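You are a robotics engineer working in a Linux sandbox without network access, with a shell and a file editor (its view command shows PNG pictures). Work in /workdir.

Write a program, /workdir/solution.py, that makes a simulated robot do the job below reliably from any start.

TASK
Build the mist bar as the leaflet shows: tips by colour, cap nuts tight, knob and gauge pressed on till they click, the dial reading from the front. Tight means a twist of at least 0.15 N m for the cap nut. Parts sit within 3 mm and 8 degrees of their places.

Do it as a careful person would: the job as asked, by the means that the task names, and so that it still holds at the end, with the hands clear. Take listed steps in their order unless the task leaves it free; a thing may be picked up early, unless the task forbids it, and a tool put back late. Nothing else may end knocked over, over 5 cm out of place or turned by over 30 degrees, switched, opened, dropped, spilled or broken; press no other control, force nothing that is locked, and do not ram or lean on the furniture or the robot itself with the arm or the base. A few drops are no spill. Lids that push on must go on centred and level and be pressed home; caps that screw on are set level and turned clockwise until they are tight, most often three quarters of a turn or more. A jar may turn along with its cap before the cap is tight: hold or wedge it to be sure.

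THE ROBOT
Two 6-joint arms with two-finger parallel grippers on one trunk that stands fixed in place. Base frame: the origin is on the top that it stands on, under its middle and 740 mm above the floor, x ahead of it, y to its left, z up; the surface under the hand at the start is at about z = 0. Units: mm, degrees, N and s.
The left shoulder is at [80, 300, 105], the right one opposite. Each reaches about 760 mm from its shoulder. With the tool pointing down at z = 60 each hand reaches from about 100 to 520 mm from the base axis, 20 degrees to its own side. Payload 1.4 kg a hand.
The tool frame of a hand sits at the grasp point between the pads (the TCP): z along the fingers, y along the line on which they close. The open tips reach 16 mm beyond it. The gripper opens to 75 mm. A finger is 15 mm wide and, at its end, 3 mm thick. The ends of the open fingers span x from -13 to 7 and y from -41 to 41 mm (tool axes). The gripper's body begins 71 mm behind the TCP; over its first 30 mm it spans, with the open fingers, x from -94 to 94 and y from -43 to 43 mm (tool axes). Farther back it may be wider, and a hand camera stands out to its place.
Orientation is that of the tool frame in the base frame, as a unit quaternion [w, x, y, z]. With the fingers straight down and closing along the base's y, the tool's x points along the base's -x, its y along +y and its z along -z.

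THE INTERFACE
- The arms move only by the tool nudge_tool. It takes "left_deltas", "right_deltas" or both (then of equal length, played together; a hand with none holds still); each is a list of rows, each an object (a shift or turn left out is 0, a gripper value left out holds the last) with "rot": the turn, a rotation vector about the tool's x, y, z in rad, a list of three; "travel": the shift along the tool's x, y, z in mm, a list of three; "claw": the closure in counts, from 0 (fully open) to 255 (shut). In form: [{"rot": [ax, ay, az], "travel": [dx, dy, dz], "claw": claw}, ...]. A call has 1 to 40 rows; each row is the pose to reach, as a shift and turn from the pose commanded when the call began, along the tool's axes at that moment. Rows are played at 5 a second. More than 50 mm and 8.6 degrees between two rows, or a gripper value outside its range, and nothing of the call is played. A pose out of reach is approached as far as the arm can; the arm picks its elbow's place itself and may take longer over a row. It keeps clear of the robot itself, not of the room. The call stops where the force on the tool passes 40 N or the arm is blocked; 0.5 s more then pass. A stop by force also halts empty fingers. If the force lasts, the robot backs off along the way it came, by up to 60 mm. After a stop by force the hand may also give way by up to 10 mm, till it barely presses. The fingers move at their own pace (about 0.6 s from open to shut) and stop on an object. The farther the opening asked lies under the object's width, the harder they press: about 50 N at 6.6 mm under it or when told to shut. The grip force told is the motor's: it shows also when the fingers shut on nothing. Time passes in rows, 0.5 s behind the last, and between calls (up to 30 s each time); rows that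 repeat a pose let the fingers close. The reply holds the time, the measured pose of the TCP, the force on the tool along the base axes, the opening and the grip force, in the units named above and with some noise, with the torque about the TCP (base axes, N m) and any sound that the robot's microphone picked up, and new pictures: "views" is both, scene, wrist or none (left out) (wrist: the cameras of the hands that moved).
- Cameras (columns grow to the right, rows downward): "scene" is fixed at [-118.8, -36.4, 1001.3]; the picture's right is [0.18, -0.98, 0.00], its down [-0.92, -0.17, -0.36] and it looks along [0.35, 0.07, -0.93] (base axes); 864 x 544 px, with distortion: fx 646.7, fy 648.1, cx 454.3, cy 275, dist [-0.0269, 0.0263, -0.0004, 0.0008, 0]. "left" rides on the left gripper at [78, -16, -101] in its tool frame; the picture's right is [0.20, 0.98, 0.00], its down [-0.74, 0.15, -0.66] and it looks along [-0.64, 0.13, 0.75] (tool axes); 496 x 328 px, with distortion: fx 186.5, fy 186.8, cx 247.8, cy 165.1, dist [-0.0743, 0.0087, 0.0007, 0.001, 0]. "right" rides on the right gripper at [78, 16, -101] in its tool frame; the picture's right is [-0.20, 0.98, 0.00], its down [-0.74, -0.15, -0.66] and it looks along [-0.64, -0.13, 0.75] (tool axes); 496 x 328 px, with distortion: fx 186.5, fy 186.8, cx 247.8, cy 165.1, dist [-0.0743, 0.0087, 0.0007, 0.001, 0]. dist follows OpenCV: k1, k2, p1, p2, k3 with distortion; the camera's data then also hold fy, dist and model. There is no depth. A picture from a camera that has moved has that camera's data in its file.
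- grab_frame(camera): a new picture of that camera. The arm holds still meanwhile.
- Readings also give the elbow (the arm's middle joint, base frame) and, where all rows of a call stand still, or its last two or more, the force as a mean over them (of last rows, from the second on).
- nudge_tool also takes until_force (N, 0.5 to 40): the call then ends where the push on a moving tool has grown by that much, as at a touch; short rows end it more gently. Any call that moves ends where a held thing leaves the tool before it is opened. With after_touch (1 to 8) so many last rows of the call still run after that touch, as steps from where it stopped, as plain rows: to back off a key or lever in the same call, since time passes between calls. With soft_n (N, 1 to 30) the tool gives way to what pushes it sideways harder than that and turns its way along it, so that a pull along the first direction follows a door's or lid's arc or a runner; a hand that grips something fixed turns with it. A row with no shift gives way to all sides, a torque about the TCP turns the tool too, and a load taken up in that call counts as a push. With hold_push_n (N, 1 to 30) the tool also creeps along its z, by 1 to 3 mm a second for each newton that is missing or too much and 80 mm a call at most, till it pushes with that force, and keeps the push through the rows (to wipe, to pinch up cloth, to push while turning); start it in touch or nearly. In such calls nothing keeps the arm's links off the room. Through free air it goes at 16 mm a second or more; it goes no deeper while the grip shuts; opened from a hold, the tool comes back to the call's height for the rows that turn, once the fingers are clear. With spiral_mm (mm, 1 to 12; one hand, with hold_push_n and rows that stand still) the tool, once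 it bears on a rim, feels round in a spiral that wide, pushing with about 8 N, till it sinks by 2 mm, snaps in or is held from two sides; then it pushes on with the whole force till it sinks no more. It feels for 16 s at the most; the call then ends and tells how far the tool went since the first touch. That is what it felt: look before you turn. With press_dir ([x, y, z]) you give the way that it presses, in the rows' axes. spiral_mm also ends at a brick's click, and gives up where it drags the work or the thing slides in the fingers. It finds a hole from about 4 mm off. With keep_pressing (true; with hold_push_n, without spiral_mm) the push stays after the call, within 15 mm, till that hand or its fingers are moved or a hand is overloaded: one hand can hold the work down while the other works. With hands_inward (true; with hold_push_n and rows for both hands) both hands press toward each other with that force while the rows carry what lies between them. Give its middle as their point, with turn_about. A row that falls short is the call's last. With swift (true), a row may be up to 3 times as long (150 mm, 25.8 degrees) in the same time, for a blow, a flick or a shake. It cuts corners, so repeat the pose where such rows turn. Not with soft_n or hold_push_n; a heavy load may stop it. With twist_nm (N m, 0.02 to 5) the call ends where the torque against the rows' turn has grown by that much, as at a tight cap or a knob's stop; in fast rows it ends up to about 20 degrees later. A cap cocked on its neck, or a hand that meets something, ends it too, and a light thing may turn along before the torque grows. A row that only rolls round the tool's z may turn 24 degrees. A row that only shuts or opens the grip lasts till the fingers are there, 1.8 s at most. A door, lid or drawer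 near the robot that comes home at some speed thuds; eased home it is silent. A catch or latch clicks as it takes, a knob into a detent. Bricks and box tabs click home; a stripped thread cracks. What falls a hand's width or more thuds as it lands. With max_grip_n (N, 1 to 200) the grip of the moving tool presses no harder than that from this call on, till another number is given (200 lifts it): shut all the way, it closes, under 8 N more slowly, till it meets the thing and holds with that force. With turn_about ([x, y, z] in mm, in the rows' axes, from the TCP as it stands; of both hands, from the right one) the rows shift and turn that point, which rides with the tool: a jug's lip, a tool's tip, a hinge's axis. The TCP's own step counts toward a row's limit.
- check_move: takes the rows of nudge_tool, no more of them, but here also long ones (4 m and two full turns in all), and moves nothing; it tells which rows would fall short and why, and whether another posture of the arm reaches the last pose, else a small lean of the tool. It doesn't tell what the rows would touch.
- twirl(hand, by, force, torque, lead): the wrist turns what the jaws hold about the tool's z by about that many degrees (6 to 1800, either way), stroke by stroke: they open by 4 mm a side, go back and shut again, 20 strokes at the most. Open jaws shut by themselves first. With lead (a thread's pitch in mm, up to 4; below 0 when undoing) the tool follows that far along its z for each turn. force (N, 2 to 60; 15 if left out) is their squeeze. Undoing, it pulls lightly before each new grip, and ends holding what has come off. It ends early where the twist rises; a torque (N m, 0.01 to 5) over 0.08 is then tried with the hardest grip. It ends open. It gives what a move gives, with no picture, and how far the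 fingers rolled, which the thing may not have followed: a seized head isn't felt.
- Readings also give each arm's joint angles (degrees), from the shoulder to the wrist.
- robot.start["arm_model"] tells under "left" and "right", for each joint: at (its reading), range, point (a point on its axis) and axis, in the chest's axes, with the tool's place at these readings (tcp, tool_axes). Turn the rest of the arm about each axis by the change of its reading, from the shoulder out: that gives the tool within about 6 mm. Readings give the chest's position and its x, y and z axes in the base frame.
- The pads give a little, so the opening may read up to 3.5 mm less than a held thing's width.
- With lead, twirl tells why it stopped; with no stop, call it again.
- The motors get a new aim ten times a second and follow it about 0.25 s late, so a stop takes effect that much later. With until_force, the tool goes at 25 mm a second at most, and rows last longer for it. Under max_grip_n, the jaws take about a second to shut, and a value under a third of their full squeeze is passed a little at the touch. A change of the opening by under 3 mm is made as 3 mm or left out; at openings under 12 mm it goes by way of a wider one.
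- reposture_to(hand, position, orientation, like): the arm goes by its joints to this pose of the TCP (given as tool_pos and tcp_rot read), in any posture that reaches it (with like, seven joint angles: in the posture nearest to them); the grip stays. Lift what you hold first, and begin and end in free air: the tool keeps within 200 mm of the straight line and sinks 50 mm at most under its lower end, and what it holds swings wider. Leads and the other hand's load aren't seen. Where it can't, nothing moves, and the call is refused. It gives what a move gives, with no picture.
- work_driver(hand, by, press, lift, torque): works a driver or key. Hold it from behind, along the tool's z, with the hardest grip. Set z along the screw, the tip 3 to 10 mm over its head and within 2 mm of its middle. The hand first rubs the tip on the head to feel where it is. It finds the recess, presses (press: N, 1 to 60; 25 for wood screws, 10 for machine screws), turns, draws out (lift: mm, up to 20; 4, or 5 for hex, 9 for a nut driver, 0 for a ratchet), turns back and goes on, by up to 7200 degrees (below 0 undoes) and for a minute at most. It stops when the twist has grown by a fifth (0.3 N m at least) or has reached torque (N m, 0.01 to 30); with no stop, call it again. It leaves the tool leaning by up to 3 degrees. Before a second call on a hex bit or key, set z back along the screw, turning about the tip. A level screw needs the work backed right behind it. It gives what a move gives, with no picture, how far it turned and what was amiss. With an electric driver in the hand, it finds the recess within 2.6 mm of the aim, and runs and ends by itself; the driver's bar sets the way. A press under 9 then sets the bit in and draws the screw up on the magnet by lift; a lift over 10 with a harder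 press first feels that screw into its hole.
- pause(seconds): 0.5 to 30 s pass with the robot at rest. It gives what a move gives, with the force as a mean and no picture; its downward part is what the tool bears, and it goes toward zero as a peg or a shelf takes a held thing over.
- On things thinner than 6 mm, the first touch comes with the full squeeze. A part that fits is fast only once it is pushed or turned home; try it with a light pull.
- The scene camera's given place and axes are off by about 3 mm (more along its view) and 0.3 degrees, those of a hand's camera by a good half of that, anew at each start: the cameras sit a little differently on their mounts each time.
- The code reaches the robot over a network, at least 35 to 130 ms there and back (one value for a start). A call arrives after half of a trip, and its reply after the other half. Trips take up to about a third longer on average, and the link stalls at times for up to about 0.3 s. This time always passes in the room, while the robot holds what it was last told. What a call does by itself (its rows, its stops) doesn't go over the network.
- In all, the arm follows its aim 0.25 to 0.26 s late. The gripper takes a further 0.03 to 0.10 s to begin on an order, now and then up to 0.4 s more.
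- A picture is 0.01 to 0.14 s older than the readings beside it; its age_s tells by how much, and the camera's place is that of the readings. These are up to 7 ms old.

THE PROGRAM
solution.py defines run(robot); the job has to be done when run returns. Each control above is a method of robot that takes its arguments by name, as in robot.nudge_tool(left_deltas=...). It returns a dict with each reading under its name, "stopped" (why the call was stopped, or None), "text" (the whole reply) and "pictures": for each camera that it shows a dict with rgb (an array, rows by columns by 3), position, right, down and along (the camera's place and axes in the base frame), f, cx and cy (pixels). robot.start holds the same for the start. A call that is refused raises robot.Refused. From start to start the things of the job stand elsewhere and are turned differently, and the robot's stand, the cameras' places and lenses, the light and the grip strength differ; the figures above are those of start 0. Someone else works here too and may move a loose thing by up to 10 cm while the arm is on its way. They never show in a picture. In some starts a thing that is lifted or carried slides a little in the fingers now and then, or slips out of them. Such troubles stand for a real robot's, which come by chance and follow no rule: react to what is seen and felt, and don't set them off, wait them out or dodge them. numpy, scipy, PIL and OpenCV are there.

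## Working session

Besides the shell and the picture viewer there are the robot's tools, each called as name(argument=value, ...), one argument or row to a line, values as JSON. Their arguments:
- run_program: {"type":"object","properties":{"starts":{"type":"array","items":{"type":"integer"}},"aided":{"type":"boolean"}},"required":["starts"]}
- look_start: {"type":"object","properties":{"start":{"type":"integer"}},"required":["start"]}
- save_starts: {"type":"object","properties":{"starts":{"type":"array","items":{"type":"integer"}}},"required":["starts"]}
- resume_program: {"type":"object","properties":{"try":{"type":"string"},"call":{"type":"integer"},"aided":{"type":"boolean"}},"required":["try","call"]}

Start 0 reads:
time_s: 0.0
left_tool_pos: [397.1, 296.1, 104.4]
left_tcp_rot: [-0.01, 0.001, 1.0, -0.004]
left_force: [0.3, -0.1, -0.3]
left_ft_torque: [-0.03, 0.02, 0.03]
left_width: 75.0
left_grip_force: 0.1
left_joint angles: [0.4, 25.6, 0.0, 78.0, 77.6, 89.5, 0.3]
left_elbow: [194.1, 299.1, 343.1]
right_tool_pos: [400.1, -295.9, 117.8]
right_tcp_rot: [-0.011, 0.0, 1.0, 0.004]
right_force: [0.1, 0.6, -0.7]
right_ft_torque: [-0.03, 0.0, -0.01]
right_width: 75.0
right_grip_force: 0.2
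right_joint angles: [0.4, 26.4, 0.0, 73.8, 81.0, 89.6, 0.4]
right_elbow: [197.0, -299.0, 341.9]
chest position: [-0.1, -0.1, 105.0]
chest axes: [[1.0, 0.0, 0.0], [0.0, 1.0, 0.0], [0.0, 0.0, 1.0]]
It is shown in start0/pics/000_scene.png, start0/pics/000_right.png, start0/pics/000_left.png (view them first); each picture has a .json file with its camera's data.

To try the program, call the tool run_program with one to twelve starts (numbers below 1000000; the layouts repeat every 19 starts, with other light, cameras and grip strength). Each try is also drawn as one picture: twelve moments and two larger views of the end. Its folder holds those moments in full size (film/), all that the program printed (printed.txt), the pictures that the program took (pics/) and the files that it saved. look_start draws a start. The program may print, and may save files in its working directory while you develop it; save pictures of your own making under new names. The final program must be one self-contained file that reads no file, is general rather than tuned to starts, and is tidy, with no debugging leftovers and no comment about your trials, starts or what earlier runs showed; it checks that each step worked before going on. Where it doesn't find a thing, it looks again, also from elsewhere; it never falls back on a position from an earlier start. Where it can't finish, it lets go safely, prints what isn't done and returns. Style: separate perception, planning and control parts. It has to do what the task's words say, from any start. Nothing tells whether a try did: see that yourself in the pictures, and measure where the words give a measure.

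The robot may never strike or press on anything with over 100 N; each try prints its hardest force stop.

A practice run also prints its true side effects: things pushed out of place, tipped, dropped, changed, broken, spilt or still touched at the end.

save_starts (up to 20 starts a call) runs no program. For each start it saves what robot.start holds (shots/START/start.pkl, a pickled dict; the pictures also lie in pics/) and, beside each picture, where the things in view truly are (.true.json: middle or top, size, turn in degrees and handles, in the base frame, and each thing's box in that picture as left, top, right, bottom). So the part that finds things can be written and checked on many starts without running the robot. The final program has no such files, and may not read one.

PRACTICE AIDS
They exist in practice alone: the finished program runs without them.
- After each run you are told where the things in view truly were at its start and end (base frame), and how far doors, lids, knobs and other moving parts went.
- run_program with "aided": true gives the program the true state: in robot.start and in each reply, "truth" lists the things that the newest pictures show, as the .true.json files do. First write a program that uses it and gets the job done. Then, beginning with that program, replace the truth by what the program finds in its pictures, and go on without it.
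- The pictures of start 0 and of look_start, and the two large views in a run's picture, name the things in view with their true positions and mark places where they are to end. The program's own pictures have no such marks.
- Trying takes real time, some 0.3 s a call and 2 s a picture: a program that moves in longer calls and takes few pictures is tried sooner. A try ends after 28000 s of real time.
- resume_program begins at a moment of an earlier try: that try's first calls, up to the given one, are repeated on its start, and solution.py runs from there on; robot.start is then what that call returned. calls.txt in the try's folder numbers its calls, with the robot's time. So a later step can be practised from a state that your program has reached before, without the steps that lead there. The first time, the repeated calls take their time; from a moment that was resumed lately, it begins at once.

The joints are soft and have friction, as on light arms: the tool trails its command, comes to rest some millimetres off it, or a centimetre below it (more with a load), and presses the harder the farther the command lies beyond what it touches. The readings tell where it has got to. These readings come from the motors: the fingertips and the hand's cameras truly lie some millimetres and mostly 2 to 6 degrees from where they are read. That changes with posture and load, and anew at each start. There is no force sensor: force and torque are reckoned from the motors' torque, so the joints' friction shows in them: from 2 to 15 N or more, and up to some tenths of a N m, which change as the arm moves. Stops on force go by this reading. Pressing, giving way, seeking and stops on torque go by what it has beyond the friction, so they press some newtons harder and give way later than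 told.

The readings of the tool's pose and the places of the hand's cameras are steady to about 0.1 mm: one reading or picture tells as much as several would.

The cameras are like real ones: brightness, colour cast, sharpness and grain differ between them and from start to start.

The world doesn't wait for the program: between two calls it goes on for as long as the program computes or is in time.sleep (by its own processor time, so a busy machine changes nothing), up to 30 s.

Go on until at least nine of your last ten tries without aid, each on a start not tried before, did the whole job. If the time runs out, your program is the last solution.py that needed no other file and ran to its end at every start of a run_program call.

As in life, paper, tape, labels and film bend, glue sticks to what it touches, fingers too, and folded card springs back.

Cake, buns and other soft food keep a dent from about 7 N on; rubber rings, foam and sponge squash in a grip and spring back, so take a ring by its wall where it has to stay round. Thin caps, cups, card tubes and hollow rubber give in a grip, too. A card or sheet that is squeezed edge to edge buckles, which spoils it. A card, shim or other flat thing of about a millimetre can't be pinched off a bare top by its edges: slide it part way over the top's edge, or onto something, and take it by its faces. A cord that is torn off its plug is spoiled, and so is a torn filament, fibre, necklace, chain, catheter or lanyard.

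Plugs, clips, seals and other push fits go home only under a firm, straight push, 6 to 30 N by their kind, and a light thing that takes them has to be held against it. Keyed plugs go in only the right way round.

```bash
cd /workdir; ls -laR . | head -50; nproc; free -g; python3 -V; pip list 2>/dev/null
```

```text
.:
total 16
drwxr-xr-x  4 agent agent 4096 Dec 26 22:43 .
drwxr-xr-x 22 root  root  4096 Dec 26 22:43 ..
drwxr-xr-x  2 agent agent 4096 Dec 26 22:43 pics
drwxr-xr-x  3 agent agent 4096 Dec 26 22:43 start0

./pics:
total 8
drwxr-xr-x 2 agent agent 4096 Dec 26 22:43 .
drwxr-xr-x 4 agent agent 4096 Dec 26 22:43 ..

./start0:
total 12
drwxr-xr-x 3 agent agent 4096 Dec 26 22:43 .
drwxr-xr-x 4 agent agent 4096 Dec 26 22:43 ..
drwxr-xr-x 2 agent agent 4096 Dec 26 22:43 pics

./start0/pics:
total 1124
drwxr-xr-x 2 agent agent   4096 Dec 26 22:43 .
drwxr-xr-x 3 agent agent   4096 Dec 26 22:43 ..
-rw-r--r-- 1 agent agent    273 Jan  1  1970 000_left.json
-rw-r--r-- 1 agent agent 206190 Jan  1  1970 000_left.png
-rw-r--r-- 1 agent agent    273 Jan  1  1970 000_right.json
-rw-r--r-- 1 agent agent 243651 Jan  1  1970 000_right.png
-rw-r--r-- 1 agent agent    276 Jan  1  1970 000_scene.json
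-rw-r--r-- 1 agent agent 672523 Jan  1  1970 000_scene.png
2
               total        used        free      shared  buff/cache   available
Mem:               3           0           3           0           0           3
Swap:              0           0           0
Python 3.13.15
```

View /workdir/start0/pics/000_scene.png

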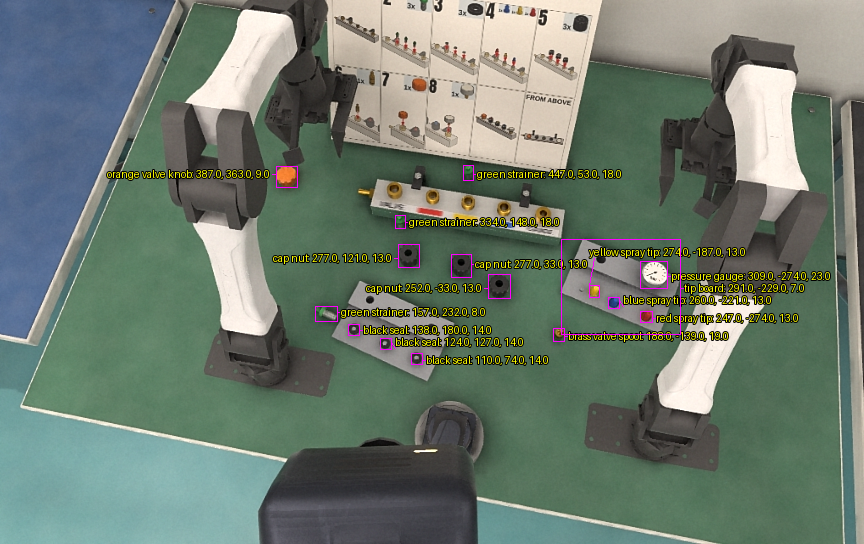

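View /workdir/start0/pics/000_right.png

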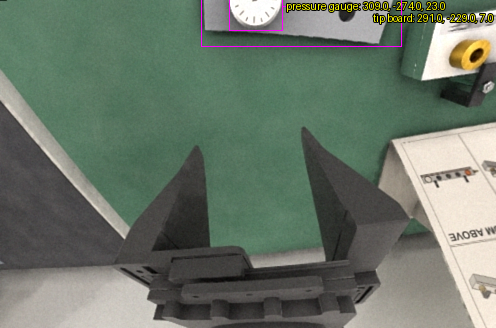

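View /workdir/start0/pics/000_left.png

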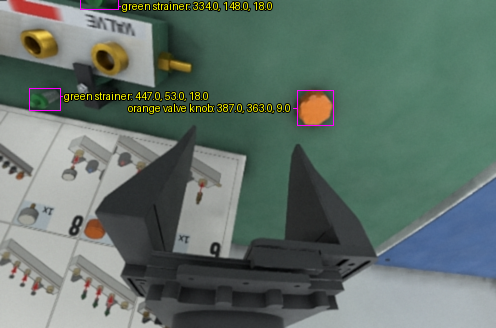

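save_starts(
  starts=[0,1,2,3,4,5,6,7,8,9,10,11,12,13,14,15,16,17,18],
)

```text
shots/0: start.pkl, pics/000_scene.true.json, pics/000_right.true.json, pics/000_left.true.json
shots/1: start.pkl, pics/000_scene.true.json, pics/000_right.true.json, pics/000_left.true.json
shots/2: start.pkl, pics/000_scene.true.json, pics/000_right.true.json, pics/000_left.true.json
shots/3: start.pkl, pics/000_scene.true.json, pics/000_right.true.json, pics/000_left.true.json
shots/4: start.pkl, pics/000_scene.true.json, pics/000_right.true.json, pics/000_left.true.json
shots/5: start.pkl, pics/000_scene.true.json, pics/000_right.true.json, pics/000_left.true.json
shots/6: start.pkl, pics/000_scene.true.json, pics/000_right.true.json, pics/000_left.true.json
shots/7: start.pkl, pics/000_scene.true.json, pics/000_right.true.json, pics/000_left.true.json
shots/8: start.pkl, pics/000_scene.true.json, pics/000_right.true.json, pics/000_left.true.json
shots/9: start.pkl, pics/000_scene.true.json, pics/000_right.true.json, pics/000_left.true.json
shots/10: start.pkl, pics/000_scene.true.json, pics/000_right.true.json, pics/000_left.true.json
shots/11: start.pkl, pics/000_scene.true.json, pics/000_right.true.json, pics/000_left.true.json
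shots/12: start.pkl, pics/000_scene.true.json, pics/000_right.true.json, pics/000_left.true.json
shots/13: start.pkl, pics/000_scene.true.json, pics/000_right.true.json, pics/000_left.true.json
shots/14: start.pkl, pics/000_scene.true.json, pics/000_right.true.json, pics/000_left.true.json
shots/15: start.pkl, pics/000_scene.true.json, pics/000_right.true.json, pics/000_left.true.json
shots/16: start.pkl, pics/000_scene.true.json, pics/000_right.true.json, pics/000_left.true.json
shots/17: start.pkl, pics/000_scene.true.json, pics/000_right.true.json, pics/000_left.true.json
shots/18: start.pkl, pics/000_scene.true.json, pics/000_right.true.json, pics/000_left.true.json
```

```bash
cd /workdir; cat start0/pics/*.json; python3 -c "
import numpy, scipy, cv2, PIL; print(numpy.__version__, scipy.__version__, cv2.__version__, PIL.__version__)"; python3 -c "import matplotlib" ; python3 -c "import torch"; python3 -c "import sklearn"; which gcc g++ cc
```

```text
{"position": [321.2, 281.5, 207.6], "right": [-0.2016, 0.9795, -0.0043], "down": [0.7524, 0.1577, 0.6396], "along": [0.6272, 0.1257, -0.7687], "f": 186.5, "cx": 247.8, "cy": 165.1, "fy": 186.8, "dist": [-0.0743, 0.0087, 0.0007, 0.001, 0], "model": "radial", "age_s": 0.049}{"position": [323.3, -280.9, 220.7], "right": [0.2036, 0.979, 0.0031], "down": [0.7521, -0.1584, 0.6397], "along": [0.6268, -0.1279, -0.7686], "f": 186.5, "cx": 247.8, "cy": 165.1, "fy": 186.8, "dist": [-0.0743, 0.0087, 0.0007, 0.001, 0], "model": "radial", "age_s": 0.049}{"position": [-118.8, -36.4, 1001.3], "right": [0.1828, -0.9831, 0.0], "down": [-0.9171, -0.1705, -0.3602], "along": [0.3541, 0.0659, -0.9329], "f": 646.7, "cx": 454.3, "cy": 275.0, "fy": 648.1, "dist": [-0.0269, 0.0263, -0.0004, 0.0008, 0], "model": "radial", "age_s": 0.039}2.3.5 1.16.1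 4.12.0 12.3.0Traceback (most recent call last):
  File "<string>", line 1, in <module>
    import matplotlib
ModuleNotFoundError: No module named 'matplotlib'
Traceback (most recent call last):
  File "<string>", line 1, in <module>
    import torch
ModuleNotFoundError: No module named 'torch'
Traceback (most recent call last):
  File "<string>", line 1, in <module>
    import sklearn
ModuleNotFoundError: No module named 'sklearn'
which: no gcc in (/usr/local/sbin:/usr/local/bin:/usr/sbin:/usr/bin:/sbin:/bin)
which: no g++ in (/usr/local/sbin:/usr/local/bin:/usr/sbin:/usr/bin:/sbin:/bin)
which: no cc in (/usr/local/sbin:/usr/local/bin:/usr/sbin:/usr/bin:/sbin:/bin)
```

```bash
cd /workdir; ls -la shots/0 shots/0/pics; cat shots/0/pics/000_scene.true.json; echo; python3 -c "
import pickle
d=pickle.load(open('shots/0/start.pkl','rb'))
for k,v in d.items():
    if k=='pictures':
        for c,p in v.items(): print(c,{a:(b.shape if a=='rgb' else b) for a,b in p.items()})
    else: print(k,repr(v))
"
```

```text
shots/0:
total 2348
drwxr-xr-x  3 agent agent    4096 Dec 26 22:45 .
drwxr-xr-x 21 agent agent    4096 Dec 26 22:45 ..
drwxr-xr-x  2 agent agent    4096 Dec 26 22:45 pics
-rw-r--r--  1 agent agent 2391117 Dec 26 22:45 start.pkl

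shots/0/pics:
total 1168
drwxr-xr-x 2 agent agent   4096 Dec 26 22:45 .
drwxr-xr-x 3 agent agent   4096 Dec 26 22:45 ..
-rw-r--r-- 1 agent agent    273 Jan  1  1970 000_left.json
-rw-r--r-- 1 agent agent 209267 Jan  1  1970 000_left.png
-rw-r--r-- 1 agent agent   2322 Jan  1  1970 000_left.true.json
-rw-r--r-- 1 agent agent    273 Jan  1  1970 000_right.json
-rw-r--r-- 1 agent agent 258110 Jan  1  1970 000_right.png
-rw-r--r-- 1 agent agent   2298 Jan  1  1970 000_right.true.json
-rw-r--r-- 1 agent agent    276 Jan  1  1970 000_scene.json
-rw-r--r-- 1 agent agent 685252 Jan  1  1970 000_scene.png
-rw-r--r-- 1 agent agent   2706 Jan  1  1970 000_scene.true.json
{"time_s": 0.0, "things": [{"name": "green strainer", "centre": [447.0, 53.0, 18.0], "size": [17.0, 17.0, 36.0], "yaw": 67.0, "tilt": 0, "foot_top_z": [0.0, 36.0], "box": [463, 165, 473, 180]}, {"name": "black seal", "centre": [138.0, 180.0, 14.0], "size": [17.0, 17.0, 4.0], "yaw": -104.0, "tilt": 0, "foot_top_z": [12.0, 16.0], "box": [348, 324, 359, 335]}, {"name": "red spray tip", "centre": [247.0, -274.0, 13.0], "size": [17.0, 17.0, 18.0], "yaw": -104.0, "tilt": 0, "foot_top_z": [4.0, 22.0], "box": [640, 311, 652, 322]}, {"name": "green strainer", "centre": [157.0, 232.0, 8.0], "size": [17.0, 17.0, 36.0], "yaw": 3.0, "tilt": 83, "foot_top_z": [-5.0, 21.0], "box": [315, 306, 337, 321]}, {"name": "black seal", "centre": [124.0, 127.0, 14.0], "size": [17.0, 17.0, 4.0], "yaw": -104.0, "tilt": 0, "foot_top_z": [12.0, 16.0], "box": [380, 338, 391, 349]}, {"name": "yellow spray tip", "centre": [274.0, -187.0, 13.0], "size": [17.0, 17.0, 18.0], "yaw": 83.0, "tilt": 0, "foot_top_z": [4.0, 22.0], "box": [589, 285, 599, 297]}, {"name": "green strainer", "centre": [334.0, 148.0, 18.0], "size": [17.0, 17.0, 36.0], "yaw": -13.0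, "tilt": 0, "foot_top_z": [0.0, 36.0], "box": [395, 215, 405, 228]}, {"name": "black seal", "centre": [110.0, 74.0, 14.0], "size": [17.0, 17.0, 4.0], "yaw": -104.0, "tilt": 0, "foot_top_z": [12.0, 16.0], "box": [411, 353, 422, 364]}, {"name": "blue spray tip", "centre": [260.0, -221.0, 13.0], "size": [17.0, 17.0, 18.0], "yaw": -104.0, "tilt": 0, "foot_top_z": [4.0, 22.0], "box": [608, 297, 619, 308]}, {"name": "brass valve spool", "centre": [188.0, -139.0, 19.0], "size": [14.0, 14.0, 38.0], "yaw": 89.0, "tilt": 0, "foot_top_z": [0.0, 38.0], "box": [553, 328, 564, 341]}, {"name": "cap nut", "centre": [277.0, 121.0, 13.0], "size": [32.0, 32.0, 25.0], "yaw": -172.0, "tilt": 0, "foot_top_z": [0.0, 25.0], "box": [398, 244, 419, 267]}, {"name": "cap nut", "centre": [277.0, 33.0, 13.0], "size": [32.0, 32.0, 25.0], "yaw": -97.0, "tilt": 0, "foot_top_z": [0.0, 25.0], "box": [451, 254, 471, 277]}, {"name": "cap nut", "centre": [252.0, -33.0, 13.0], "size": [32.0, 32.0, 25.0], "yaw": 89.0, "tilt": 0, "foot_top_z": [0.0, 25.0], "box": [488, 274, 510, 298]}, {"name": "orange valve knob", "centre": [387.0, 363.0, 9.0], "size": [34.0, 34.0, 18.0], "yaw": 127.0, "tilt": 0, "foot_top_z": [0.0, 18.0], "box": [276, 166, 297, 187]}, {"name": "pressure gauge", "centre": [309.0, -274.0, 23.0], "size": [40.0, 40.0, 38.0], "yaw": -104.0, "tilt": 0, "foot_top_z": [4.0, 42.0], "box": [640, 261, 667, 288]}, {"name": "tip board", "centre": [291.0, -229.0, 7.0], "size": [170.0, 100.0, 14.0], "yaw": -104.0, "tilt": 0, "foot_top_z": [0.0, 14.0], "box": [561, 239, 680, 334]}]}
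stopped None
text 'time_s: 0.0\nleft_tool_pos: [397.1, 296.1, 104.4]\nleft_tcp_rot: [-0.01, 0.001, 1.0, -0.004]\nleft_force: [0.3, -0.1, -0.3]\nleft_ft_torque: [-0.03, 0.02, 0.03]\nleft_width: 75.0\nleft_grip_force: 0.1\nleft_joint angles: [0.4, 25.6, 0.0, 78.0, 77.6, 89.5, 0.3]\nleft_elbow: [194.1, 299.1, 343.1]\nright_tool_pos: [400.1, -295.9, 117.8]\nright_tcp_rot: [-0.011, 0.0, 1.0, 0.004]\nright_force: [0.1, 0.6, -0.7]\nright_ft_torque: [-0.03, 0.0, -0.01]\nright_width: 75.0\nright_grip_force: 0.2\nright_joint angles: [0.4, 26.4, 0.0, 73.8, 81.0, 89.6, 0.4]\nright_elbow: [197.0, -299.0, 341.9]\nchest position: [-0.1, -0.1, 105.0]\nchest axes: [[1.0, 0.0, 0.0], [0.0, 1.0, 0.0], [0.0, 0.0, 1.0]]'
time_s 0.0
left_tool_pos [397.1, 296.1, 104.4]
left_tcp_rot [-0.01, 0.001, 1.0, -0.004]
left_force [0.3, -0.1, -0.3]
left_ft_torque [-0.03, 0.02, 0.03]
left_width 75.0
left_grip_force 0.1
left_joint angles [0.4, 25.6, 0.0, 78.0, 77.6, 89.5, 0.3]
left_elbow [194.1, 299.1, 343.1]
right_tool_pos [400.1, -295.9, 117.8]
right_tcp_rot [-0.011, 0.0, 1.0, 0.004]
right_force [0.1, 0.6, -0.7]
right_ft_torque [-0.03, 0.0, -0.01]
right_width 75.0
right_grip_force 0.2
right_joint angles [0.4, 26.4, 0.0, 73.8, 81.0, 89.6, 0.4]
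right_elbow [197.0, -299.0, 341.9]
chest position [-0.1, -0.1, 105.0]
chest axes [[1.0, 0.0, 0.0], [0.0, 1.0, 0.0], [0.0, 0.0, 1.0]]
scene {'position': array([-118.8,  -36.4, 1001.3]), 'right': array([ 0.1828, -0.9831,  0.    ]), 'down': array([-0.9171, -0.1705, -0.3602]), 'along': array([ 0.3541,  0.0659, -0.9329]), 'f': 646.7, 'cx': 454.3, 'cy': 275.0, 'fy': 648.1, 'dist': array([-0.0269,  0.0263, -0.0004,  0.0008,  0.    ]), 'model': 'radial', 'age_s': 0.039, 'rgb': (544, 864, 3)}
right {'position': array([ 323.3, -280.9,  220.7]), 'right': array([0.2036, 0.979 , 0.0031]), 'down': array([ 0.7521, -0.1584,  0.6397]), 'along': array([ 0.6268, -0.1279, -0.7686]), 'f': 186.5, 'cx': 247.8, 'cy': 165.1, 'fy': 186.8, 'dist': array([-0.0743,  0.0087,  0.0007,  0.001 ,  0.    ]), 'model': 'radial', 'age_s': 0.049, 'rgb': (328, 496, 3)}
left {'position': array([321.2, 281.5, 207.6]), 'right': array([-0.2016,  0.9795, -0.0043]), 'down': array([0.7524, 0.1577, 0.6396]), 'along': array([ 0.6272,  0.1257, -0.7687]), 'f': 186.5, 'cx': 247.8, 'cy': 165.1, 'fy': 186.8, 'dist': array([-0.0743,  0.0087,  0.0007,  0.001 ,  0.    ]), 'model': 'radial', 'age_s': 0.049, 'rgb': (328, 496, 3)}
arm_model {'left': {'at': [0.37, 25.57, 0.0, 78.04, 77.61, 89.49, 0.31], 'range': [[-148.0, 173.0], [-88.0, 118.0], [0.0, 0.0], [2.0, 175.0], [-88.0, 88.0], [2.0, 178.0], [-118.0, 118.0]], 'point': [[60.0, 300.0, -40.9], [80.0, 299.8, 0.0], [80.0, 299.8, 0.0], [194.0, 299.1, 238.2], [446.2, 297.5, 238.8], [484.1, 297.2, 164.0], [443.9, 297.2, 129.6]], 'axis': [[0.0, 0.0, -1.0], [0.0065, 1.0, 0.0], [0.0, 0.0, 0.0], [0.0065, 1.0, 0.0], [0.0065, 1.0, 0.0], [0.9998, -0.0065, -0.0212], [0.0213, 0.0087, 0.9997]], 'slides': [False, False, False, False, False, False, False], 'tcp': [397.1, 296.1, -0.5], 'tool_axes':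 [[-0.9998, 0.0011, 0.0213], [0.0009, 1.0, -0.0087], [-0.0213, -0.0087, -0.9997]]}, 'right': {'at': [0.42, 26.4, 0.0, 73.84, 80.97, 89.56, 0.43], 'range': [[-148.0, 173.0], [-88.0, 118.0], [0.0, 0.0], [2.0, 175.0], [-88.0, 88.0], [2.0, 178.0], [-118.0, 118.0]], 'point': [[60.0, -300.0, -40.9], [80.0, -299.8, 0.0], [80.0, -299.8, 0.0], [197.4, -299.0, 236.5], [449.1, -297.2, 252.0], [487.1, -296.9, 177.2], [446.8, -296.9, 142.8]], 'axis': [[0.0, 0.0, 1.0], [-0.0073, 1.0, 0.0], [0.0, 0.0, 0.0], [-0.0073, 1.0, 0.0], [-0.0073, 1.0, 0.0], [-0.9998, -0.0073, 0.0209], [-0.021, 0.0076, -0.9998]], 'slides': [False, False, False, False, False, False, False], 'tcp': [400.1, -295.9, 12.7], 'tool_axes': [[-0.9998, 0.0002, 0.021], [0.0004, 1.0, 0.0076], [-0.021, 0.0076, -0.9998]]}}
```

View /workdir/shots/0/pics/000_scene.png

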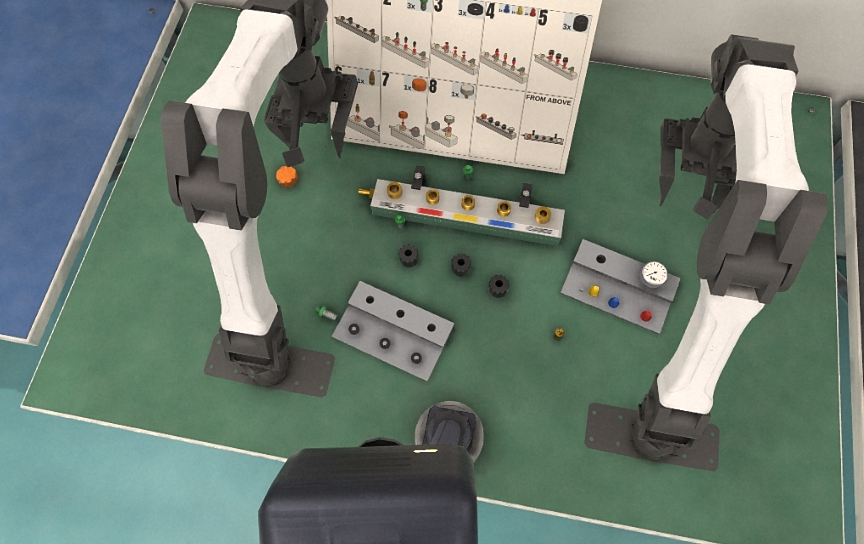

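```bash
cd /workdir; mkdir -p tmp; cat > crop.py <<'E'
import sys,cv2
f,x0,y0,x1,y1,s=sys.argv[1],*map(int,sys.argv[2:7])
out=sys.argv[7] if len(sys.argv)>7 else 'tmp/c.png'
im=cv2.imread(f)[y0:y1,x0:x1]
cv2.imwrite(out,cv2.resize(im,None,fx=s,fy=s,interpolation=cv2.INTER_CUBIC))
E
python3 crop.py shots/0/pics/000_scene.png 320 0 610 180 5 tmp/a.png; python3 crop.py shots/0/pics/000_scene.png 260 150 700 390 3 tmp/b.png
python3 -c "
import cv2,numpy as np
for k in range(0,3):
    ims=[cv2.imread(f'shots/{i}/pics/000_scene.png') for i in range(1+6*k,7+6*k)]
    for i,im in enumerate(ims): cv2.putText(im,str(1+6*k+i),(10,530),0,1,(0,0,255),2)
    cv2.imwrite(f'tmp/m{k}.png',np.vstack([np.hstack(ims[2*j:2*j+2]) for j in range(3)]))
"
```

```text
(no output)
```

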